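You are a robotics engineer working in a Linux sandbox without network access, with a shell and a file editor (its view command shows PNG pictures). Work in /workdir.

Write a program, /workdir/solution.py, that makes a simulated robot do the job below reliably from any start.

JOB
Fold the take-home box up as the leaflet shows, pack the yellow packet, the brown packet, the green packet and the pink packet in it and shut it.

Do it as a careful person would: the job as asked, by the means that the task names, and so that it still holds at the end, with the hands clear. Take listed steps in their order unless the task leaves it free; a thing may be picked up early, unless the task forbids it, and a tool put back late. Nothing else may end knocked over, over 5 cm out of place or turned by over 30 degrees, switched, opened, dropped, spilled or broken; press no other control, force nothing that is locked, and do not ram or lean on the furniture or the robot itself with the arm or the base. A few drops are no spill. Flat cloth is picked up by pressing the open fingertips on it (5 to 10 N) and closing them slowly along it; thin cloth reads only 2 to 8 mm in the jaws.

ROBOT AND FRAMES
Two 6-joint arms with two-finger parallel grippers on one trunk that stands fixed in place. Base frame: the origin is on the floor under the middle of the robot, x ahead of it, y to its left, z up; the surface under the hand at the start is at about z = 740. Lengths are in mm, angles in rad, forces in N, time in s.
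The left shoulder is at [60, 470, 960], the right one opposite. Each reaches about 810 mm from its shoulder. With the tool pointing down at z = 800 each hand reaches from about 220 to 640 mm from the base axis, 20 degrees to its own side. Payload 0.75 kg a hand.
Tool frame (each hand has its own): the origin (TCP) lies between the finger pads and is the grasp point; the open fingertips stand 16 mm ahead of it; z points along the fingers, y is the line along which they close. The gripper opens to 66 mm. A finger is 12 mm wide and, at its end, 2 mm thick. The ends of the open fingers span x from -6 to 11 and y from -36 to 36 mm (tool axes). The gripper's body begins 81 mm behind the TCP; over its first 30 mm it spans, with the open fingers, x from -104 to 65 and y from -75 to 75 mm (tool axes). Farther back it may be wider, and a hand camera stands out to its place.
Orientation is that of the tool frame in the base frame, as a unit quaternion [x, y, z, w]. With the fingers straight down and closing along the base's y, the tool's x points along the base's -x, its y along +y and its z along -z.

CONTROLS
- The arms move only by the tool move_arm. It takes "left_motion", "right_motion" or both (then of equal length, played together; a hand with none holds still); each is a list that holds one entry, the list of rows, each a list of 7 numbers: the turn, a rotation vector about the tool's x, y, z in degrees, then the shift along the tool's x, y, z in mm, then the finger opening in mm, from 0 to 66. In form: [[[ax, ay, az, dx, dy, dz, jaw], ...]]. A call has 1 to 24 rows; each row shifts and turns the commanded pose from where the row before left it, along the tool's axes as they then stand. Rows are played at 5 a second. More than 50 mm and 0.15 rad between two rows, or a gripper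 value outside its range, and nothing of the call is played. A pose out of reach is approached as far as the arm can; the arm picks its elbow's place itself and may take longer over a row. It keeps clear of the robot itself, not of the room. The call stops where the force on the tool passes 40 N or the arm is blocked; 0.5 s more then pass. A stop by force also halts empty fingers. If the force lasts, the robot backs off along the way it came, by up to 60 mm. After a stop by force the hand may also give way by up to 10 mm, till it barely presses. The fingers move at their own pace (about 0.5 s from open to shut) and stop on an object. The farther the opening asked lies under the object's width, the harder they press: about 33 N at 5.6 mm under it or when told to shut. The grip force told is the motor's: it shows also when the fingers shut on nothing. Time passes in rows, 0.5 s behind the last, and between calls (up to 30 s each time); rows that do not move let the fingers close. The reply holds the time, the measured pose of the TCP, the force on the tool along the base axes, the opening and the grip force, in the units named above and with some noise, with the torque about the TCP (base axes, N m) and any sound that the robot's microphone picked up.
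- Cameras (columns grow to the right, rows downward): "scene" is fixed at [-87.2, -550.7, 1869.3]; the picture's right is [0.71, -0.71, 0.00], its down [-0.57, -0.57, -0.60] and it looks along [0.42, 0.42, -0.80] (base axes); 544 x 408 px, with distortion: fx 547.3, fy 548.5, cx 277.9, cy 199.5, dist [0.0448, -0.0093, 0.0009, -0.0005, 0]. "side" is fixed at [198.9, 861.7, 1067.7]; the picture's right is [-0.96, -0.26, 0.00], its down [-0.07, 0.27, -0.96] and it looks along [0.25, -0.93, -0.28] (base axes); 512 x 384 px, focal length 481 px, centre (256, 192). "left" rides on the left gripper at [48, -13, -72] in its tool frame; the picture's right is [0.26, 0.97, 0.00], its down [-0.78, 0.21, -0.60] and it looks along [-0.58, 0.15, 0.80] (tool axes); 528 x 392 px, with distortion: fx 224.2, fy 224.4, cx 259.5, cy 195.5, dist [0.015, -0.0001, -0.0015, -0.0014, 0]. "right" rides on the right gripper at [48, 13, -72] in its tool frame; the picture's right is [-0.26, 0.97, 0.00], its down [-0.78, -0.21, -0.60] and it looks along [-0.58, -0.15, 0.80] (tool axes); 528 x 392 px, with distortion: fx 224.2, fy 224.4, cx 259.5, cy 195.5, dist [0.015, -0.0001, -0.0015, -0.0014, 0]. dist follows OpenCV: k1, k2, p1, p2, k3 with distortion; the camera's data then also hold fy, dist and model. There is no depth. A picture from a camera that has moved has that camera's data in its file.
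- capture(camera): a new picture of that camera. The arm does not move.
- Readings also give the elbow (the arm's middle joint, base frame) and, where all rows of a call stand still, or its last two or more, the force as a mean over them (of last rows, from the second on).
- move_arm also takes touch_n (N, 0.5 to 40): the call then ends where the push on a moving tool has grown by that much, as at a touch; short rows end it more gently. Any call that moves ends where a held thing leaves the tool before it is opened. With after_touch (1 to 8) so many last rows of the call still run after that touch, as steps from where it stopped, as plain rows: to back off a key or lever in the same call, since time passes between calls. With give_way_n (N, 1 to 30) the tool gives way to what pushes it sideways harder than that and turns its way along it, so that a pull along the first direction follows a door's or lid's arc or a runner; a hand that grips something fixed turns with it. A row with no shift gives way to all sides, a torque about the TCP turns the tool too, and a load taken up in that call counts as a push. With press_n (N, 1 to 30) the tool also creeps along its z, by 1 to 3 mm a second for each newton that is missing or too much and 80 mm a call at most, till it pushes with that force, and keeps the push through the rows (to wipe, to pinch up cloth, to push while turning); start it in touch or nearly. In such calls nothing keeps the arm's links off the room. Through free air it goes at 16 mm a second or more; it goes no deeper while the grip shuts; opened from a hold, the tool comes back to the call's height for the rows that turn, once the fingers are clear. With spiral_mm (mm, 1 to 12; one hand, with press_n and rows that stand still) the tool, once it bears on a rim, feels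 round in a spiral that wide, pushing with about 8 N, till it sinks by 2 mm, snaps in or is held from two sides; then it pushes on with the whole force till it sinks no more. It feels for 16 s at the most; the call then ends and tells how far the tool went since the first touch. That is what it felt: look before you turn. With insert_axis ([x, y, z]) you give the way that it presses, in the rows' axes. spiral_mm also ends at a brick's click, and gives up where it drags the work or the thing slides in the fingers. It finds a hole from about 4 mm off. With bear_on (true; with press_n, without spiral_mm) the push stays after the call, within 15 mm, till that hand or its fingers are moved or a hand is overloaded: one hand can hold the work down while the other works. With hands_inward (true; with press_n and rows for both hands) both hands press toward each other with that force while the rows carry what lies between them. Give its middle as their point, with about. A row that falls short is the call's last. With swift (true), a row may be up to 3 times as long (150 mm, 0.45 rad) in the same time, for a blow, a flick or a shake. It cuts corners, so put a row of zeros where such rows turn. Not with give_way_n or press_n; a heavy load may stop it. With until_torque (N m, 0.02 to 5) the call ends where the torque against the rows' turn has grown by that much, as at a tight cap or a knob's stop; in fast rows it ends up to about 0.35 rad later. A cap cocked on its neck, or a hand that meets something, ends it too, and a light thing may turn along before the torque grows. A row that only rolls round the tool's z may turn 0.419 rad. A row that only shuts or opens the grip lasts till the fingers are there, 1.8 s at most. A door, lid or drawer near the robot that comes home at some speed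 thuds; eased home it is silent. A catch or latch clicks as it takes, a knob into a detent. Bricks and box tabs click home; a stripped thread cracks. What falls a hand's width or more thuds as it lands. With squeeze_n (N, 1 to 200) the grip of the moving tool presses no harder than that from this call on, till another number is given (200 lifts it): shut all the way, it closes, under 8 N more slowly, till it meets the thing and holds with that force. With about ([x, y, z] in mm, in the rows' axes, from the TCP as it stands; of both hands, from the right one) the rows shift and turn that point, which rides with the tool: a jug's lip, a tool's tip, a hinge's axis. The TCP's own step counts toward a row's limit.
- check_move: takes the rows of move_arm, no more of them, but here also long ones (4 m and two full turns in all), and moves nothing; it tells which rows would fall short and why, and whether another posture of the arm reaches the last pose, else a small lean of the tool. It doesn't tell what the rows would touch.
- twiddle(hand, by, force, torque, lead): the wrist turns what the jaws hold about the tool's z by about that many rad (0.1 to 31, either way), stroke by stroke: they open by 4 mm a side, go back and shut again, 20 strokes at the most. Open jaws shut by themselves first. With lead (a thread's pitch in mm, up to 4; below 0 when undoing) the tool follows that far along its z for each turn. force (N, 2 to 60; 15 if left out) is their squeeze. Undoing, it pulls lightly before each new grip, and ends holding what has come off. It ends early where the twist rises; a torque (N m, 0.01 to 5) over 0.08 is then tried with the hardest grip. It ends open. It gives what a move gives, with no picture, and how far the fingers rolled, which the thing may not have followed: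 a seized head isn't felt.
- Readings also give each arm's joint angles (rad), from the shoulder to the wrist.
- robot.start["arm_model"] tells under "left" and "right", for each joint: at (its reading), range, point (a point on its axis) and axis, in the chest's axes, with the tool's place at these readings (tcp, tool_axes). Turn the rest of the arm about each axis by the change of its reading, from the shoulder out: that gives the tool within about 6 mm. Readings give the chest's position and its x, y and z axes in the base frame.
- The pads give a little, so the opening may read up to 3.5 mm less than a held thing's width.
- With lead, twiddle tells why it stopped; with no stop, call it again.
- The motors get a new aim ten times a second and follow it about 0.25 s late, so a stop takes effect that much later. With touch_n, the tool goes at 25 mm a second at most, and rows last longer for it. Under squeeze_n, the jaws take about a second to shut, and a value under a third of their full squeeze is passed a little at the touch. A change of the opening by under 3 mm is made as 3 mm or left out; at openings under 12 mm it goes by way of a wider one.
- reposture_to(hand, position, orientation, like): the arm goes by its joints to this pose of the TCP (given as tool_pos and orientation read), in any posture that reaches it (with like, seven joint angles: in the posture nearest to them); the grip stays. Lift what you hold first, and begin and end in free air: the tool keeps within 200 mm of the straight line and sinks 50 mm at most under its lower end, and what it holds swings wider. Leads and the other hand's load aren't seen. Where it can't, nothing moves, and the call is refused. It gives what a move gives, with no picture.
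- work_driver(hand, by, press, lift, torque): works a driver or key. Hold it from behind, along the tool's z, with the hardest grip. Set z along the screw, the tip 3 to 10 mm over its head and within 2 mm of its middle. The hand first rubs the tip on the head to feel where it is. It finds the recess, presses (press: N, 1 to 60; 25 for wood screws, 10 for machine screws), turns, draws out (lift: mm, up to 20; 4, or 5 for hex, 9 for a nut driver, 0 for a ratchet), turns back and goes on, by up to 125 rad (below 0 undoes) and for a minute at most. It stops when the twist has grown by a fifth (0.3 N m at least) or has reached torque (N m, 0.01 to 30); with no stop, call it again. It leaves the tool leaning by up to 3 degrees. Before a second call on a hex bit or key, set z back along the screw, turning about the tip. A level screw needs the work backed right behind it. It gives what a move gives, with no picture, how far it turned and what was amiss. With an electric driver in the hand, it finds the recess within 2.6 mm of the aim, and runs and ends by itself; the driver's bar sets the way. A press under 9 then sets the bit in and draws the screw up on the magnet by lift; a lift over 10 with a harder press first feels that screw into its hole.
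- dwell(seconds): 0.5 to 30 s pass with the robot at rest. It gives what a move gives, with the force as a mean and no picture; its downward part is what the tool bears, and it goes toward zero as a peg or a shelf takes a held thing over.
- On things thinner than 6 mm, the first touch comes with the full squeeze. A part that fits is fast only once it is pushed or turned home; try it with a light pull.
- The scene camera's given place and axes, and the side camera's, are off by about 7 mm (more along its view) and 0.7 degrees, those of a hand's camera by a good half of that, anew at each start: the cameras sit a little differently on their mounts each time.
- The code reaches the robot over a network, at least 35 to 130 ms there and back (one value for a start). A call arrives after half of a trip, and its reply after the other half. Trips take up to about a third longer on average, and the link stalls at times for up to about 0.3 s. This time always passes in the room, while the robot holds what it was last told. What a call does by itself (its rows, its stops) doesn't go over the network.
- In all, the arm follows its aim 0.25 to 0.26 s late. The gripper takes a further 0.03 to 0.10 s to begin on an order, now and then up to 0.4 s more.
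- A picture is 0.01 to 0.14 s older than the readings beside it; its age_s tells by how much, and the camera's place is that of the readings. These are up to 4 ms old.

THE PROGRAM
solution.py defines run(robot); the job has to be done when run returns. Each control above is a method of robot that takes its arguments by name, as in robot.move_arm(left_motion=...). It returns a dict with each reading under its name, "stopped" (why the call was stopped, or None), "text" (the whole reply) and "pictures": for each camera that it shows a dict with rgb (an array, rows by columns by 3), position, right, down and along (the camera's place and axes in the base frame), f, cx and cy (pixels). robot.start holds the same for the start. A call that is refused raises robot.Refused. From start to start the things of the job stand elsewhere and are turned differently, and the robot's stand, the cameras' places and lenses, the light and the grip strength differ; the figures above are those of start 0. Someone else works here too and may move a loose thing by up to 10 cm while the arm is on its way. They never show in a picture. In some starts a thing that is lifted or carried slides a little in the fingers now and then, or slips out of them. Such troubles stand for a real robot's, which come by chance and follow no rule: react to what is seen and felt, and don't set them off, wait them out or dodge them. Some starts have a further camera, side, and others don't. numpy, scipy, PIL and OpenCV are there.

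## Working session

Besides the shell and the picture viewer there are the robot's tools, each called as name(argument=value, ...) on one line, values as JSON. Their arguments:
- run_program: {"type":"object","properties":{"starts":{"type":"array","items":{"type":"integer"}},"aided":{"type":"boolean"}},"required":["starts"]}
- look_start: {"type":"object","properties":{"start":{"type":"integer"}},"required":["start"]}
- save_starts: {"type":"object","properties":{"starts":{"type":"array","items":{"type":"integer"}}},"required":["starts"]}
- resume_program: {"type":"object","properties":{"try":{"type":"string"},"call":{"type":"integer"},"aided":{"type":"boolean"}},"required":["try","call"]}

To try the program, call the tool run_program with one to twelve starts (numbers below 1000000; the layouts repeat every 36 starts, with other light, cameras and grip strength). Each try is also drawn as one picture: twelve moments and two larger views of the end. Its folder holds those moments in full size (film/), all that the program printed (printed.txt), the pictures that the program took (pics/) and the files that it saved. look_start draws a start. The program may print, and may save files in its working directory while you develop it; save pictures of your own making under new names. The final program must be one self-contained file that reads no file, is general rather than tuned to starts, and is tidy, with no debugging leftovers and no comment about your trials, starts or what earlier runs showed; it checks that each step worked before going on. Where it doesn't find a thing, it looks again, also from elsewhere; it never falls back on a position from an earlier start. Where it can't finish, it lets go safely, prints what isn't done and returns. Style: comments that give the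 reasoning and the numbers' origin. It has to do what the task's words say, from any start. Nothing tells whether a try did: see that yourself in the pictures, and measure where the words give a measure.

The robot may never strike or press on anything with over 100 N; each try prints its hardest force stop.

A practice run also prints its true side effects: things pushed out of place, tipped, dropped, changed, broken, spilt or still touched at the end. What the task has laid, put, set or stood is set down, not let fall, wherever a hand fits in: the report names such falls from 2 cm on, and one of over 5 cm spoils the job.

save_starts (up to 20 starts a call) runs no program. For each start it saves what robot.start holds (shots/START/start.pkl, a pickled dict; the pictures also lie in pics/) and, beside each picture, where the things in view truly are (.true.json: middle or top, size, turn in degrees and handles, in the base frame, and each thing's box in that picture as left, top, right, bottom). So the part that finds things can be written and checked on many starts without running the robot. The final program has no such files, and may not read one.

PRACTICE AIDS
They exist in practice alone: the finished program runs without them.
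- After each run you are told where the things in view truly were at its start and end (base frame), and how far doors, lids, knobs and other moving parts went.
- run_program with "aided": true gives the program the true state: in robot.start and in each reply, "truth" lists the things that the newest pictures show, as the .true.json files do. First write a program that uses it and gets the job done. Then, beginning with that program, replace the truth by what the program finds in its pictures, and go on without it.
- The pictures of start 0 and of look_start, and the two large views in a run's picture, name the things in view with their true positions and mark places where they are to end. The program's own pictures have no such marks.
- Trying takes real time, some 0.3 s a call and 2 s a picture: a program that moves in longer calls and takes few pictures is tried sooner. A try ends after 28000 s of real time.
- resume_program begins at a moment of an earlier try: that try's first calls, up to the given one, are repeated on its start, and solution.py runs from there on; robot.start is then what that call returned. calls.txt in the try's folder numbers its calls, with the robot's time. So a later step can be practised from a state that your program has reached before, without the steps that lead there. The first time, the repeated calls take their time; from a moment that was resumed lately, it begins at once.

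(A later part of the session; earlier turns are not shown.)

```bash
cd /workdir; ls; ls dev runs
```

```text
dev
mont.py
pics
runs
shots
solution.py
start0
t1.py
t2.py
t3.py
t4.py
t5.py
truthutil.py
v
dev:
arm.py
base.py
e1.py
e2.py
e3.py
kin.py
mkcal.py
vis0.py

runs:
003_start0
004_start18
004_start20
004_start3
005_start0
006_start20
007_start20
008_start20
009_start20
010_start20
011_start20
012_start20
013_start20
014_start20
015_start20
016_start20
017_start20
```

```bash
cd /workdir; cat dev/arm.py; echo ------; cat dev/base.py; echo ------; cat dev/e3.py
```

```text
import numpy as np
from scipy.spatial.transform import Rotation

TABLE = 740.0
TIP = 16.0
JOINTS = [0, 1, 3, 4, 5, 6]
STIFF = np.array([145.0, 300, 296, 54, 90, 10])
UP = np.array([0.0, 0.0, 1.0])

def vec(*a):
    return np.array(a, float)

def unit(v):
    v = np.asarray(v, float)
    return v / (np.linalg.norm(v) + 1e-12)

def rot(v):
    v = np.asarray(v, float)
    a = np.sqrt(v @ v)
    if a < 1e-12:
        return np.eye(3)
    x, y, z = v / a
    k = np.array([[0, -z, y], [z, 0, -x], [-y, x, 0]])
    return np.eye(3) + np.sin(a) * k + (1 - np.cos(a)) * k @ k

def rx(d): return rot([np.radians(d), 0, 0])
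def ry(d): return rot([0, np.radians(d), 0])
def rz(d): return rot([0, 0, np.radians(d)])

def logrot(R):
    return Rotation.from_matrix(R).as_rotvec()

def axes(z, y):
    z = unit(z)
    y = unit(np.asarray(y, float) - z * (z @ y))
    return np.array([np.cross(y, z), y, z]).T

class Arm:
    holding = False
    def __init__(self, name, start):
        m = start['arm_model'][name]
        chest = vec(0, 0, 960)
        self.name = name
        self.q0 = np.array(m['at'])[JOINTS]
        self.axis = np.array([unit(m['axis'][j]) for j in JOINTS])
        self.point = np.array(m['point'])[JOINTS] + chest
        self.range = np.array(m['range'])[JOINTS]
        self.p0 = np.array(m['tcp']) + chest
        self.R0 = Rotation.from_matrix(np.array(m['tool_axes']).T).as_matrix()
        self.cal = np.zeros(18)
        self.bias = np.zeros(6)
        self.read(start)
        self.cmd = (np.array(start[name + '_tool_pos'], float), Rotation.from_quat(start[name + '_orientation']).as_matrix())
        self.qc = self.q.copy()
        self.aim = self.pose()
        self.jaw = 66.0
        self.dir = np.zeros(6)
        self.push = np.zeros(3)

    def read(self, r):
        self.q = np.array(r[self.name + '_joint angles'])[JOINTS]
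        self.force = np.array(r.get(self.name + '_mean force', r[self.name + '_force']), float)
        self.width = r[self.name + '_grip_width']
        self.grip = r[self.name + '_grasp_force']

    def chain(self, q):
        R, t, A, P = np.eye(3), np.zeros(3), [], []
        for j in range(6):
            A.append(R @ self.axis[j])
            P.append(R @ self.point[j] + t)
            Rj = rot(self.axis[j] * (q[j] - self.q0[j]))
            t = t + R @ (self.point[j] - Rj @ self.point[j])
            R = R @ Rj
        return R @ self.p0 + t, R @ self.R0, np.array(A), np.array(P)

    def pose(self, q=None, cal=None):
        q = self.q if q is None else q
        cal = self.cal if cal is None else cal
        p, R = self.chain(q + cal[:6])[:2]
        Rb = rot(cal[15:18])
        return Rb @ (p + R[:, 2] * TIP - self.point[0]) + self.point[0] + cal[12:15], Rb @ R

    def solve(self, tip, R, q, n=30):
        Rb = rot(self.cal[15:18])
        R = Rb.T @ R
        p = Rb.T @ (tip - self.point[0] - self.cal[12:15]) + self.point[0] - R[:, 2] * TIP
        q = np.array(q, float)
        for _ in range(n):
            p1, R1, A, P = self.chain(q + self.cal[:6])
            e = np.r_[p - p1, 200 * logrot(R @ R1.T)]
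            if e @ e < 1e-3:
                break
            J = np.vstack([np.cross(A, p1 - P).T, 200 * A.T])
            d = np.linalg.solve(J.T @ J + np.eye(6) * (4 + 0.05 * (e @ e)), J.T @ e)
            q = np.clip(q + d, self.range[:, 0] + .04, self.range[:, 1] - .04)
        return q, np.sqrt(e @ e)

    def band(self, q):
        p, _, _, P = self.chain(q)
        r = lambda x: np.linalg.norm((x - P[0])[:2])
        g = (0.8 * r(P[2]) + r(P[4]) + 0.4 * r(p)) / 1000
        return vec(0, 14.7 - 27.5 * g, -4, 0, 3.4, 0) * 1e-3 + self.bias, vec(2.9, 7.8 + 14.5 * g, 6.4, 4.7, 3.5, 3.5) * 1e-3

    def give(self, q, push):
        p, R, A, P = self.chain(q)
        return np.cross(A, p + R[:, 2] * TIP - P) @ push / 1000 / STIFF

    def line(self, tip, R=None, jaw=None, step=40.0, turn=0.11, push=(0, 0, 0), start=None):
        p0, R0, j0, f0 = (*self.aim, self.jaw, self.push) if start is None else start
        R = R0 if R is None else R
        jaw = j0 if jaw is None else jaw
        push = np.asarray(push, float)
        w = logrot(R0.T @ R)
        n = int(max(1, np.ceil(max(np.linalg.norm(tip - p0) / step, np.linalg.norm(w) / turn))))
        return [(p0 + (tip - p0) * k / n, R0 @ rot(w * k / n), j0 + (jaw - j0) * k / n, f0 + (push - f0) * k / n) for k in range(1, n + 1)]

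    def rows(self, path):
        """One list of rows for each pose of the path."""
        out, q = [], self.q.copy()
        last = q + self.give(q, self.push)
        for tip, R, jaw, push in path:
            q, err = self.solve(tip, R, q)
            qd = q + self.give(q, push)
            if err > 3:
                print('  REACH', self.name, np.round(tip), round(err, 1))
            mid, half = self.band(qd)
            d = qd - last
            if not self.holding:
                self.dir = np.where(abs(d) > 1e-5, np.clip(d / 0.001, -1, 1), self.dir)
            self.qc = qd + mid + half * self.dir
            last = qd
            p0, R0 = self.cmd
            self.cmd = p1, R1 = self.chain(self.qc)[:2]
            w = logrot(R0.T @ R1)
            n = int(max(1, np.ceil(max(np.linalg.norm(p1 - p0) / 49, np.linalg.norm(w) / .147))))
            out.append([[float(x) for x in (*np.degrees(w / n), *((R0 @ rot(w * k / n)).T @ (p1 - p0) / n), np.clip(jaw, 0, 66))] for k in range(n)])
            self.aim, self.jaw, self.push = (tip, R), jaw, np.asarray(push, float)
        self.qd = q
        return out

    def learn(self):
        err = np.clip(self.qd - self.q, -.03, .03)
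        self.bias += err * (abs(self.dir) > .99) * 0.8

    def resync(self):
        self.qc = self.q + self.band(self.q)[0]
        self.cmd = self.chain(self.qc)[:2]
        self.aim, self.push, self.dir, self.qd = self.pose(), np.zeros(3), np.zeros(6), self.q.copy()
        self.holding = False
------

import pickle
np.set_printoptions(suppress=True, linewidth=200, precision=1)
SHORT={'left side':'ns','right side':'fs','left front ear':'nfe','right front ear':'ffe','left back ear':'nbe','right back ear':'fbe','front wall':'fw','wall top':'wt','inner wall':'iw','back wall':'bw','lid':'lid','left lid wing':'nw','right lid wing':'fwg','lid flap':'fl'}
class Rig:
    strict=True
    def __init__(s, robot):
        s.robot=robot; s.L=Arm('left',robot.start); s.R=Arm('right',robot.start); s.n=0; s.ang={}; s.box=None; s.tr=None; s.piv={}
    def __getstate__(s): return {k:(v.__dict__ if k in 'LR' else v) for k,v in s.__dict__.items() if k!='robot'}
    def save(s,name): pickle.dump(s.__getstate__(),open(name+'.pkl','wb')); print('SAVED',name,'call',s.n)
    def take(s,r):
        s.n+=1
        if 'left_joint angles' in r: s.L.read(r); s.R.read(r); s.t=r['clock']
        s.fresh=[]
        T=r.get('truth') or []
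        for x in T:
            n=x['name'].replace('take-home box','').strip()
            if n in SHORT: s.ang[SHORT[n]]=x['now']; s.fresh.append(SHORT[n]); s.piv[SHORT[n]]=x
            if n=='': s.tr=x
        if 'sound' in r.get('text','') or r.get('stopped') or 'reach' in r.get('text',''): print('  !!',r.get('stopped'),[l for l in r['text'].split('\n') if not l.startswith(('left_','right_','chest','clock'))])
        return r
    def play(s,paths,still=1,learn=False,**kw):
        G={a:a.rows(p) for a,p in paths.items()}; n=max(len(g) for g in G.values()); rows={a:[] for a in G}
        for i in range(n):
            k=max(len(g[i]) for g in G.values() if i<len(g))
            for a,g in G.items():
                x=g[i] if i<len(g) else []
                rows[a]+=x+[[0]*6+[(x or rows[a])[-1][6]]]*(k-len(x))
        for a in G: rows[a]+=[[0]*6+[rows[a][-1][6]]]*still
        for i in range(0,len(rows[a]),24):
            r=s.take(s.robot.move_arm(**{a.name+'_motion':[v[i:i+24]] for a,v in rows.items()},**kw))
            if r['stopped']:
                for a in G: a.resync()
                if s.strict: raise SystemExit('stopped')
                return r
        if learn:
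            for a in G: a.learn()
        return r
    def go(s,a,tip,R=None,jaw=None,step=40,push=(0,0,0),**kw): return s.play({a:a.line(np.asarray(tip,float),R,jaw,step,push=push)},**kw)
    def settle(s,a,n=2):
        for i in range(n):
            if np.linalg.norm(a.pose()[0]-a.aim[0])<1.2: break
            s.play({a:[(*a.aim,a.jaw,a.push)]},learn=True)
    def wait(s,t): return s.take(s.robot.dwell(seconds=t))
    def snap(s,*c):
        for x in c: r=s.take(s.robot.capture(camera=x))
        return r
    def W(s,u,v,z): return s.Rb@vec(u,v,z)+s.pb
    def B(s,p): return s.Rb.T@(p-s.pb)
    def setbox(s,x,y,yaw): s.pb=vec(x,y,TABLE); s.Rb=rot([0,0,yaw])
    def rebox(s):
        P=s.piv; ys=[np.arctan2(*np.subtract(P[b]['pivot'],P[a]['pivot'])[1::-1]) for a,b in [('ns','fs')] if a in s.fresh and b in s.fresh]
        s.setbox(*s.tr['centre'][:2],ys[0] if ys else np.radians(s.tr['yaw']))
    def tell(s,tag,*arms):
        print('%-10s t%.0f'%(tag,s.t),*[f"{a.name[0].upper()} {s.B(a.pose()[0])} aim {s.B(a.aim[0])} F{s.Rb.T@a.force} w{a.width:.0f}" for a in arms],'box',s.tr and (s.tr['centre'],s.tr['yaw'],s.tr['tilt']),' '.join(f'{k}={s.ang[k]:.0f}' for k in SHORT.values() if k in s.fresh and abs(s.ang[k])>=1))
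    def tool(s,lean,az,roll=0):
        """lean degrees; the hand lies toward box azimuth az; camera below, then rolled"""
        return s.Rb@rz(az)@ry(lean)@np.diag([1.,-1,-1])@rz(roll)
def load(robot,path):
    s=Rig.__new__(Rig); s.__dict__.update(pickle.load(open('/workdir/runs/'+path+'.pkl','rb'))); s.robot=robot
    for k in 'LR': a=Arm.__new__(Arm); a.__dict__.update(s.__dict__[k]); s.__dict__[k]=a
    return s
def fresh(robot,start=20):
    s=Rig(robot); C=pickle.load(open('/workdir/v/cal.pkl','rb'))
    for a in (s.L,s.R): a.cal=C[start,a.name]; a.aim=a.pose()
    s.setbox(392,44,.0682); s.t=0
    return s
def flap(o,e,n,th):
    a=np.radians(th); return e*np.cos(a)+n*np.sin(a), -e*np.sin(a)+n*np.cos(a)
def finger(R,out,jaw,xc=0):
    """offset from tip centre to the inner tip edge of the finger that lies toward out"""
    return R@vec(xc,np.sign(R[:,1]@out)*jaw/2,0)
def hold(s,a,u,v,R,f=20,jaw=0):
    off=R@vec(6*np.sign(-R[2,0])*(abs(R[2,0])>.03),0,0)
    s.go(a,s.W(u,v,70)-off,R,jaw,learn=True)
    s.go(a,s.W(u,v,15)-off,step=15,learn=True)
    s.play({a:a.line(s.W(u,v,3)-off,step=6)+[(s.W(u,v,3)-off,R,jaw,vec(0,0,-f))]}); a.holding=True
def unhold(s,a,h=70):
    a.holding=False; s.play({a:[(*a.aim,a.jaw,np.zeros(3))]+a.line(a.aim[0]+UP*h,step=25,start=(*a.aim,a.jaw,np.zeros(3)))})
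def lift(s,a,h,o,e,L,R,N=15,T=5.5,top=42):
    jaw=66; off=finger(R,e,jaw,6*np.sign(-R[2,0]))
    s.go(a,o+e*(L+8)+UP*70-off,R,jaw,learn=True)
    s.go(a,o+e*(L+8)+UP*10-off,step=15,learn=True)
    s.go(a,o+e*(L+8)-UP*1.5-off,step=5,push=(0,0,-2)); s.tell('down',a)
    off=off-UP*np.clip(a.pose()[0][2]-a.aim[0][2]-.5,-2,4)
    p=o+e*L-UP*1.5-off; hp=h.push.copy()
    s.play({a:a.line(p,step=3,push=-e*5-UP*4)})
    s.play({a:[(p,R,jaw,-e*N*k-UP*6) for k in(.6,1)],h:[(*h.aim,h.jaw,hp+e*N*.4*k) for k in(.6,1)]}); s.tell('load',a)
    P=[]
    for th,t in [(0,-.3),(3,.3),(10,.7),(18,.9),(26,1),(34,1),(top,1.1)]:
        d,m=flap(o,e,UP,th); P.append((o+d*L-m*1.5-off,R,jaw,-d*N+m*T*t))
    s.play({a:P},still=0); s.tell('lifted',a)
    s.play({a:[(P[-1][0]+e*12,R,jaw,vec(0,0,0)),(o+e*(L+8)+UP*20-off,R,jaw,vec(0,0,0))],h:[(*h.aim,h.jaw,hp)]}); 
def bend(s,a,o,e,L,R,ths,T=6,lap=12,jaw=66):
    P=[]
    face=-np.sign(R[:,1]@e)*R[:,1]; b=np.arcsin(face[2])+.07
    for th in ths:
        d,m=flap(o,e,UP,th); c=o+d*L-m*1.5; jaw=np.interp(th,[40,90],[66,26]); off=finger(R,e,jaw)
        p=c-(UP*np.cos(b)+e*np.sin(b))*lap if th<90-np.degrees(b) else c-d*lap
        P.append((p-off,R,jaw,m*T*L/(L-lap*(th>=90-np.degrees(b)))-d*max(0,(60-th)/10)))
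    s.play({a:P},still=2)
    x=a.pose()[0]+finger(a.pose()[1],e,jaw)-o
    return np.degrees(np.arctan2(x@UP,x@e))+np.degrees(1.5/np.hypot(x@UP,x@e))
def side(s,sg,top=138):
    L,R=s.L,s.R
    e=s.Rb@vec(sg,0,0); RL=s.Rb@ry(7*sg)@rz(-8 if sg<0 else 0)@s.Rb.T@s.tool(10 if sg<0 else 30,90)
    o=s.W(91.5*sg,28,1.5)
    lift(s,L,R,o,e,43.5,RL)
    off=finger(RL,e,66)
    s.go(L,o+e*50+UP*5-off,step=8)
    a=bend(s,L,o,e,43.5,RL,[25,35,45,55,65,75,90,105,120,top],T=6,lap=8)
    for k in range(3):
        print('  bend',a,s.ang['ns' if sg<0 else 'fs'],s.Rb.T@L.force)
        if a>top-2: break
        d,m=flap(o,e,UP,top); s.play({L:[(*L.aim,26,L.push+m*(top-a)*.6)]},still=2)
        x=L.pose()[0]+finger(L.pose()[1],e,26)-o; a=np.degrees(np.arctan2(x@UP,x@e))+2.5
    s.wait(3); s.tell('over',L)
    off=finger(RL,e,26); s.play({L:[(o+flap(o,e,UP,t)[0]*42-off,RL,26,vec(0,0,0)) for t in np.linspace(top,85,4)]+[(o+e*10+UP*70-off,RL,26,vec(0,0,0))]}); s.tell('rest',L)
def ear(s,a,su,sv,R,top=152,side=82):
    e=s.Rb@vec(su,0,0); d,m=flap(0,e,UP,side); o=s.W(91.5*su,83.2*sv,1.5); ev=s.Rb@vec(0,sv,0); P=[]
    for th in np.r_[-25,np.arange(0,top-8,15),top]:
        dd,mm=flap(o,ev,m,th)
        p=o+d*27+dd*36
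        k=np.array([R.T@(o+d*42+dd*t-p) for t in(10,36)])
        cl=max(8,0)
        P.append((p-mm*(9 if th>=0 else 6),R,0,mm*1.2*(th>10)))
    s.go(a,P[0][0]+UP*50,R,0,learn=True); s.go(a,P[0][0],step=15,learn=True)
    s.play({a:P}); s.wait(2); s.tell('ear',a)
    dd,mm=flap(o,ev,m,top); s.play({a:[(P[-1][0]-mm*5+UP*5,R,0,vec(0,0,0)),(P[-1][0]-mm*8+UP*30,R,0,vec(0,0,0)),(P[-1][0]+UP*50,R,0,vec(0,0,0))]}); s.tell('rest',a)
def tl(s,lean,side=10): return s.Rb@rx(lean)@ry(-side)@np.diag([-1.,1,-1])
def front(s):
    L,R=s.L,s.R
    e=s.Rb@vec(0,-1,0); o=s.W(0,-86.5,1.5)
    lift(s,R,L,o,e,89.7,tl(s,10,8),N=9,T=3,top=32); s.tell('let',R)
------

def run(robot):
    s=fresh(robot); L,R=s.L,s.R
    s.snap('scene')
    hold(s,R,0,-22,s.tool(42,-100),f=18); s.rebox()
    side(s,-1,142); s.rebox(); side(s,1,142); s.snap('scene'); s.rebox(); s.save('a')
    ear(s,L,1,1,s.tool(15,120),160); ear(s,L,-1,1,s.tool(5,100),160)
    s.play({L:L.line(s.W(0,70,90),s.tool(30,100))}); unhold(s,R,90); s.rebox()
    s.go(R,s.W(0,-120,90),s.tool(15,-110)); hold(s,L,0,35,s.tool(30,100),f=15); s.snap('scene'); s.rebox()
    ear(s,R,1,-1,s.tool(25,-120),160); ear(s,R,-1,-1,s.tool(5,-110),160)
    s.snap('scene','right'); s.rebox(); s.save('b')
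    front(s); s.snap('scene'); s.save('c')
```

```bash
cd /workdir; ls start0 start0/pics; cat dev/vis0.py; cat runs/017_start20/printed.txt; cat runs/016_start20/printed.txt | tail -50; nproc; free -g
```

```text
start0:
pics

start0/pics:
000_left.json
000_left.png
000_right.json
000_right.png
000_scene.json
000_scene.png
000_side.json
000_side.png
import cv2
class Cam:
    def __init__(s,pic):
        s.rgb=pic['rgb']; s.h,s.w=s.rgb.shape[:2]
        s.f=np.array([pic['f'],pic.get('fy',pic['f'])]); s.c=np.array([pic['cx'],pic['cy']]); s.dist=np.array(pic.get('dist',[0]*5),float)
        s.p=np.array(pic['position'],float); s.R=Rot.from_matrix(np.array([pic['right'],pic['down'],pic['along']],float).T).as_matrix()
        s.img=cv2.GaussianBlur(s.rgb.astype(np.float32),(0,0),0.6)
    def pix(s,d):
        z=np.maximum(d[...,2],1e-3); x=np.clip(d[...,0]/z,-3,3); y=np.clip(d[...,1]/z,-3,3)
        k1,k2,p1,p2,_=s.dist; r=np.minimum(x*x+y*y,3); g=1+k1*r+k2*r*r
        return np.stack([x*g+2*p1*x*y+p2*(r+2*x*x),y*g+p1*(r+2*y*y)+2*p2*x*y],-1)*s.f+s.c
    def proj(s,P,p=None,R=None):
        return s.pix((P-(s.p if p is None else p))@(s.R if R is None else R))
    def inside(s,m,b=3): return (m[...,0]>b)&(m[...,0]<s.w-1-b)&(m[...,1]>b)&(m[...,1]<s.h-1-b)
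def sample(img,m):
    m=m.astype(np.float32)
    return cv2.remap(img,m[...,0],m[...,1],cv2.INTER_LINEAR,borderMode=cv2.BORDER_REPLICATE)
def chroma(img):
    L=np.log(img+6.0)
    return np.stack([L[...,0]-L[...,2],L[...,1]-.5*(L[...,0]+L[...,2]),L.mean(-1)],-1)
HALF=[(0,-176.2),(31.5,-176.2),(34,-179.1),(65,-179.1),(67.5,-176.2),(85.6,-176.2),(88.8,-129.6),(94.3,-129.6),(94.3,-138.7),(123.3,-138.7),(133,-119.3),(133,-83.2),(135,-83.2),(135,83.2),(133,83.2),(133,114),(123.3,133.4),(94.3,133.4),(87,135.7),(93,136.8),(101,143),(111,154.5),(121,174),(121,272),(87,285),(87,293),(81.7,293),(69.3,328),(0,328)]
def flat_model(step=5):
    P=[];T=[];K=[];I=[]
    def add(a,b,kind,i):
        a=np.array(a,float);b=np.array(b,float);L=np.linalg.norm(b-a)
        if L<7: return
        n=int(max(1,round((L-4)/step)))
        for sg in(1,-1):
            for t in (2+(np.arange(n)+.5)/n*(L-4))/L:
                P.append([*((a+t*(b-a))*[sg,1]),3]);T.append([*((b-a)/L*[sg,1]*sg),0]);K.append(kind);I.append(i)
    for i,(a,b) in enumerate(zip(HALF[:-1],HALF[1:])): add(a,b,0,i)
    S=[(31.5,-82.1),(31.5,-77.6),(68,-77.6),(68,-82.1),(31.5,-82.1)]
    for i,(a,b) in enumerate(zip(S[:-1],S[1:])): add(a,b,0,100+i)
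    for i,(a,b) in enumerate([((91.5,-80),(91.5,80)),((0,86.5),(88,86.5)),((0,129.8),(84,129.8)),((86,140),(86,280)),((0,293),(80,293)),((96,83.2),(130,83.2)),((96,-83.2),(130,-83.2)),((0,-86.5),(28,-86.5)),((93.3,-126),(93.3,-90)),((92.9,88),(92.9,128))]): add(a,b,1,200+i)
    return np.array(P),np.array(T),np.array(K),np.array(I)
def box_T(b):
    return rot([0,0,b[2]]),np.array([b[0],b[1],740.])
def card_map(cam,Rb,pb,p,R):
    g=np.array([[u,v,3] for u in np.arange(-80,81,10.) for v in np.arange(-150,290,10.)])
    m=cam.proj(g@Rb.T+pb,p,R); m=m[cam.inside(m)]
    C=chroma(cam.img); v=sample(C,m[None])[0]; v=v[v[:,2]>np.percentile(v[:,2],85)-.6]
    mu=np.median(v,0); d=C-mu
    D=np.sqrt((d[...,0]/.22)**2+(d[...,1]/.12)**2+(np.where(d[...,2]<0,d[...,2]/.9,d[...,2]/.5))**2)
    return (1/(1+D**4)).astype(np.float32),C
def measure(cam,card,C,Pw,Tw,K,p,R,rng):
    m=cam.proj(Pw,p,R); t=cam.proj(Pw+Tw,p,R)-m; sc=np.linalg.norm(t,axis=1); t/=sc[:,None]+1e-9
    n=np.stack([-t[:,1],t[:,0]],1)
    ok=cam.inside(m,4)&((Pw-p)@R[:,2]>30)
    o=np.arange(-rng-4,rng+4.01,.5); M=m[:,None]+o[None,:,None]*n[:,None]
    pr=sum(sample(card,M+k*t[:,None]) for k in(-1,0,1))/3
    pc=sum(sample(cam.img,M+k*t[:,None]) for k in(-2,-1,0,1,2))/5
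    N=len(o); i=np.arange(8,N-8)
    inn=(pr[:,i-3]+pr[:,i-5])/2; out=np.minimum(pr[:,i+3],pr[:,i+1]+.4)
    dark=pc[:,i+7].mean(-1)<.35*pc[:,i-4].mean(-1)
    g=np.linalg.norm((pc[:,i+1]-pc[:,i-1])@np.array([[.5,.3,-.8],[.5,.5,.5],[0,0,0]]).T*[2.5,1,1],axis=-1)
    s0=np.clip(inn-out,0,1)*g*np.where(dark&(pc[:,i+8].mean(-1)<.35*pc[:,i-4].mean(-1)),.0,1)
    lum=pc.mean(-1); s1=np.clip(np.minimum(lum[:,i-7],lum[:,i+7])-(lum[:,i-1]+lum[:,i]+lum[:,i+1])/3,0,None)*pr[:,i-7]*pr[:,i+7]
    s=np.where(K[:,None]==0,s0,s1)*np.exp(-.5*(o[i]/rng)**2)
    k=np.clip(s.argmax(1),1,len(i)-2); r=np.arange(len(k)); best=s[r,k]
    sub=np.where(K[:,None]==0,g,s1); a,b,c=sub[r,k-1],sub[r,k],sub[r,k+1]
    off=o[i][k]+.5*np.clip(.5*(a-c)/np.minimum(a-2*b+c,-1e-6),-1,1)
    ok&=(best>np.where(K==0,2.5,2.0))&cam.inside(m+off[:,None]*n,3)
    return m+off[:,None]*n,n,ok
def fit_flat(cam,b,model,p=None,R=None,ranges=(30,20,12,8,5,3,3),sp=8,sr=.06):
    P,T,K,I=model; Rb,pb=box_T(b); Pw=P@Rb.T+pb; Tw=T@Rb.T
    p0=cam.p if p is None else p; R0=cam.R if R is None else R; x=np.zeros(6)
    f=lambda x:(p0+x[:3],rot(x[3:])@R0)
    card,C=card_map(cam,Rb,pb,p0,R0)
    for rng in ranges:
        q,n,ok=measure(cam,card,C,Pw,Tw,K,*f(x),rng)
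        if rng>8: ok&=(K==0)&(I<100)
        for it in range(4):
            res=lambda x:((cam.proj(Pw[ok],*f(x))-q[ok])*n[ok]).sum(1)
            r=res(x); J=np.stack([(res(x+d)-r)/d.sum() for d in np.diag([.01]*3+[1e-5]*3)],1)
            sg=max(rng/4/(1+.3*it),.6); w=1/(1+(r/sg)**2)**2/sg**2*np.where(K[ok]==0,1,.5)*.3
            Pi=np.diag(1/np.array([sp]*3+[sr]*3)**2); H=J.T@(w[:,None]*J)+Pi
            x=x-np.linalg.solve(H,J.T@(w*r)+Pi@x)
    r=res(x)
    return dict(p=f(x)[0],R=f(x)[1],x=x,H=H,r=r,ok=ok,q=q,n=n,good=int((abs(r)<1).sum()),seen=int(cam.inside(cam.proj(Pw,*f(x))).sum()))
down       t14 L [-113.    19.5    5.7] aim [-111.5   17.6    4.9] F[-2.2  5.7  8.4] w66 box ([392.0, 44.0, 741.0], 4.0, 0) 
load       t16 L [-101.    19.     5.4] aim [-103.5   17.6    5.2] F[-16.2   6.5  -1.1] w66 box ([393.0, 43.0, 741.0], 3.0, 0) 
  !! stopped in row 7 (right hand): the force on the tool passed its limit at 40 N (the readings are from after the stop); the commanded pose is now the measured one ["left joints allow a turn about the tool's z of: [2.443, -3.665]", 'stops so far: 1, the hardest at 40 N', 'stopped in row 7 (right hand): the force on the tool passed its limit at 40 N (the readings are from after the stop); the commanded pose is now the measured one']
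stopped
down       t14 L [-111.5    1.9    5.6] aim [-111.5    1.6    4.9] F[ 0.3  2.4 11.6] w66 box ([392.0, 44.0, 741.0], 4.0, 0) 
load       t17 L [-101.9    1.4    5.6] aim [-103.5    1.6    5.1] F[-16.    2.   -0.2] w66 box ([393.0, 43.0, 741.0], 4.0, 0) 
lifted     t19 L [-91.3   2.8  31.3] aim [-93.3   1.6  34.6] F[-14.9   0.4  -0.6] w66 box ([396.0, 42.0, 741.0], 3.0, 0) ns=37
  bend 137.75740753017388 100.8 [-11.5   3.6   6.8]
  bend 139.74556197077897 106.1 [-5.4 -6.8  0. ]
  bend 139.4976691235744 106.3 [-6.7 -4.3 -0.5]
over       t31 L [-33.2   8.5  26. ] aim [-32.    7.4  28.5] F[-5.7 -5.2 -0.4] w66 box ([411.0, 36.0, 741.0], 1.0, 0) ns=113
rest       t33 L [-76.4   5.3  78.8] aim [-79.1   7.4  75.5] F[ 1.9 -1.7 -1.7] w66 box ([411.0, 36.0, 741.0], 1.0, 0) ns=64
down       t38 L [109.5   7.1   9.6] aim [110.6   6.8   7. ] F[-8.   7.   8.1] w65 box ([415.0, 33.0, 741.0], 1.0, 0) ns=64
load       t41 L [101.5  10.5   9.1] aim [102.6   6.8   9.1] F[22.3  1.  11.6] w66 box ([412.0, 35.0, 741.0], 2.0, 0) ns=64
  !! clock: 42.3 | left_tool_pos: [508.5, 57.8, 770.1] | left_orientation: [0.672, 0.697, -0.217, 0.128] | left_force: [-5.4, 3.7, 1.0] | left_ft_torque: [0.06, 0.09, -0.09] | left_grip_width: 65.9 | left_grasp_force: 0.1 | left_joint angles: [0.593, 1.052, 0.0, 0.904, 0.55, 1.065, -1.185] | left_elbow: [301.0, 307.9, 1 None
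lifted     t42 L [96.1 11.  19.6] aim [92.4  6.8 38.6] F[-5.3  3.8  1. ] w66 box ([404.0, 38.0, 741.0], 2.0, 0) ns=64
  bend 53.889386196208406 -0.0 [ 8.4 -3.5  3.3]
  !! clock: 49.3 | left_tool_pos: [464.8, 75.9, 761.6] | left_orientation: [0.683, 0.687, -0.204, 0.141] | left_force: [1.2, 4.4, 16.4] | left_ft_torque: [0.07, -0.67, 0.2] | left_grip_width: 65.9 | left_grasp_force: 0.1 | left_joint angles: [0.618, 0.88, 0.0, 1.286, 0.618, 0.848, -1.335] | left_elbow: [278.9, 314.1, 11 None
  bend 126.16307450877915 0.0 [ 1.3  4.4 16.4]
  bend 137.54950729199967 0.0 [ 6.2 -3.  -0.2]
over       t55 L [47.2 27.3 11.6] aim [31.7 12.  28.6] F[ 5.2 -2.6  0.2] w66 box ([398.0, 39.0, 741.0], 2.0, 0) ns=64 fbe=1
rest       t58 L [176.1  62.5 182.3] aim [78.7 12.  75.5] F[ 8.  -3.8 -0.7] w66 box ([398.0, 39.0, 741.0], 2.0, 0) ns=64
SAVED a call 33
ear        t68 L [168.5  91.9  89.2] aim [74.7 52.4 31.1] F[-5.   3.5  0.5] w0 box ([398.0, 39.0, 741.0], 2.0, 0) ns=64 fbe=1
rest       t69 L [153.2 101.8 134.4] aim [74.7 52.4 81.1] F[-1.3  0.2 -2.4] w0 box ([398.0, 39.0, 741.0], 2.0, 0) ns=64 fbe=1
ear        t78 L [ 5.9 66.8 59.4] aim [-74.7  52.4  31.1] F[-2.9  4.   0.6] w0 box ([398.0, 39.0, 741.0], 2.0, 0) ns=64 fbe=1
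rest       t80 L [ -4.2  73.1 111.9] aim [-74.7  52.4  81.1] F[ 2.8 -4.  -2.6] w0 box ([398.0, 39.0, 741.0], 2.0, 0) ns=64 fbe=1
ear        t99 R [ 79.6 -51.   40.9] aim [ 74.7 -52.4  31.1] F[-5.3 -4.6  0.9] w0 box ([398.0, 39.0, 741.0], 2.0, 0) ns=64 fbe=1
rest       t100 R [ 76.2 -54.3  88.8] aim [ 74.7 -52.4  81.1] F[-0.4 -0.7 -3.2] w0 box ([397.0, 39.0, 741.0], 2.0, 0) ns=64 fbe=1
ear        t109 R [-71.7 -53.5  25.5] aim [-74.7 -52.4  31.1] F[-3.2 -5.4  0.7] w0 box ([400.0, 41.0, 741.0], 2.0, 0) ns=67 nfe=1 nbe=-1 fbe=1 iw=1
rest       t111 R [-70.1 -55.3  71.7] aim [-74.7 -52.4  81.1] F[ 0.1 -0.7 -2.3] w0 box ([400.0, 41.0, 741.0], 2.0, 0) ns=67 nfe=1 nbe=-1 fbe=1 iw=1
SAVED b call 62
down       t117 R [   4.7 -183.4    1.3] aim [   5.9 -184.8    2.3] F[-3.8 -2.8  4.2] w0 box ([400.0, 41.0, 741.0], 2.0, 0) ns=67 nfe=1 nbe=-1 fbe=1 iw=1
load       t119 R [   3.5 -175.4    0.8] aim [   5.9 -178.3    0.8] F[-3.6 -9.7  1.3] w0 box ([399.0, 44.0, 741.0], 1.0, 0) ns=67 nfe=1 nbe=-1 fbe=1
lifted     t121 R [  -1.8 -153.6   50. ] aim [   5.9 -163.2   50.2] F[-0.4 -1.1 -2.7] w0 box ([400.0, 46.0, 741.0], 1.0, 0) ns=67 nfe=1 nbe=-1 fbe=1 wt=1 iw=1
let        t122 R [   3.6 -184.6   21.9] aim [   5.9 -186.8   20.8] F[0.5 0.2 1. ] w0 box ([400.0, 46.0, 741.0], 1.0, 0) ns=67 nfe=1 nbe=-1 fbe=1 wt=1 iw=1
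SAVED c call 69
2
               total        used        free      shared  buff/cache   available
Mem:               3           0           3           0           0           3
Swap:              0           0           0
```

View /workdir/runs/017_start20/film.png

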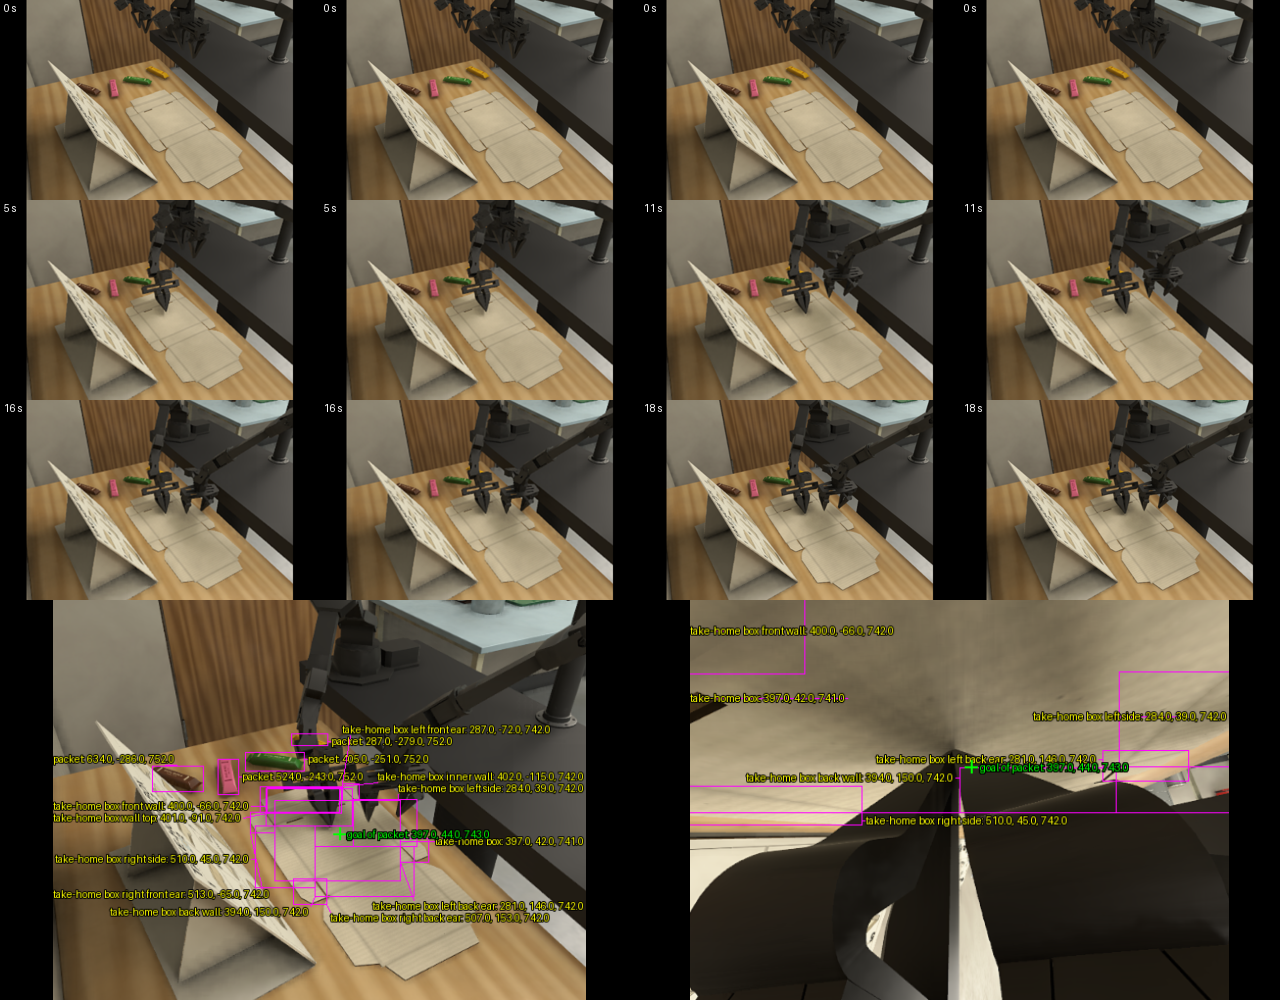

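```bash
cd /workdir; ls v runs/017_start20/film runs/015_start20/film pics; cat runs/015_start20/printed.txt | cut -c1-230
```

```text
pics:

runs/015_start20/film:
00_0s.png
01_0s.png
02_12s.png
03_18s.png
04_23s.png
05_35s.png
06_41s.png
07_51s.png
08_57s.png
09_63s.png
10_72s.png
11_72s.png

runs/017_start20/film:
00_0s.png
01_0s.png
02_0s.png
03_0s.png
04_5s.png
05_5s.png
06_11s.png
07_11s.png
08_16s.png
09_16s.png
10_18s.png
11_18s.png

v:
cal.pkl
fits.pkl
left.png
m.png
m0.png
m1.png
m2.png
rect.pkl
right.png
scene.png
side.png
down       t13 L [-112.    21.6    5.3] aim [-110.4   19.1    5.3] F[-2.7  7.8 11.1] w66 box ([392.0, 43.0, 741.0], 4.0, 0) 
lifted     t18 L [-70.4  26.4  33.7] aim [-92.2  19.1  34.3] F[-0.8  0.6 -2.2] w66 box ([395.0, 42.0, 741.0], 2.0, 0) 
  bend 148.39743935429323 0.0 [-3.7  4.3  1.9]
over       t27 L [-29.3  28.4  25.3] aim [-33.4  25.   30.4] F[-4.   4.7  2. ] w66 box ([395.0, 42.0, 741.0], 2.0, 0) 
rest       t29 L [-80.6  23.6  75.6] aim [-78.7  25.   75.5] F[ 1.4 -1.7 -2.1] w66 box ([395.0, 42.0, 741.0], 2.0, 0) 
down       t34 L [111.1  19.    9.5] aim [110.6  19.8   7. ] F[-5.2  4.4  5.9] w66 box ([395.0, 42.0, 741.0], 2.0, 0) 
lifted     t38 L [88.  22.5 38.2] aim [92.4 19.8 38.5] F[17.5  0.3  1.9] w66 box ([393.0, 42.0, 741.0], 3.0, 0) fs=42
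  bend 133.12784722555358 135.3 [10.1 -5.5  1.6]
  bend 136.37107625024922 138.6 [ 6.7 -0.8  8.2]
over       t48 L [29.4 24.2 31.3] aim [33.4 25.  30.4] F[ 6.8 -0.9  7.6] w66 box ([393.0, 42.0, 741.0], 4.0, 0) fs=142 ffe=-16 fbe=-16
rest       t50 L [78.3 26.3 74.9] aim [78.7 25.  75.5] F[ 0.   0.4 -2.3] w66 box ([393.0, 42.0, 741.0], 4.0, 0) fs=81 ffe=-2 fbe=-2
SAVED a call 28
ear        t60 L [73.  55.6 32.3] aim [70.7 55.6 31.7] F[-4.2  4.4  0.9] w0 box ([393.0, 42.0, 741.0], 4.0, 0) fs=74 ffe=-2 fbe=143
rest       t61 L [72.2 56.9 81.3] aim [70.7 55.6 81.7] F[ 0.1  0.8 -2.5] w0 box ([393.0, 42.0, 741.0], 4.0, 0) fs=74 ffe=-2 fbe=79
ear        t70 L [-73.3  54.6  32.3] aim [-70.7  55.6  31.7] F[-2.   4.1  0.9] w0 box ([393.0, 42.0, 741.0], 4.0, 0) fs=74 ffe=-2 fbe=79
rest       t72 L [-70.9  56.7  81.5] aim [-70.7  55.6  81.7] F[ 0.4  0.6 -2.7] w0 box ([393.0, 42.0, 741.0], 4.0, 0) fs=74 ffe=-2 fbe=79
SAVED b call 40
```

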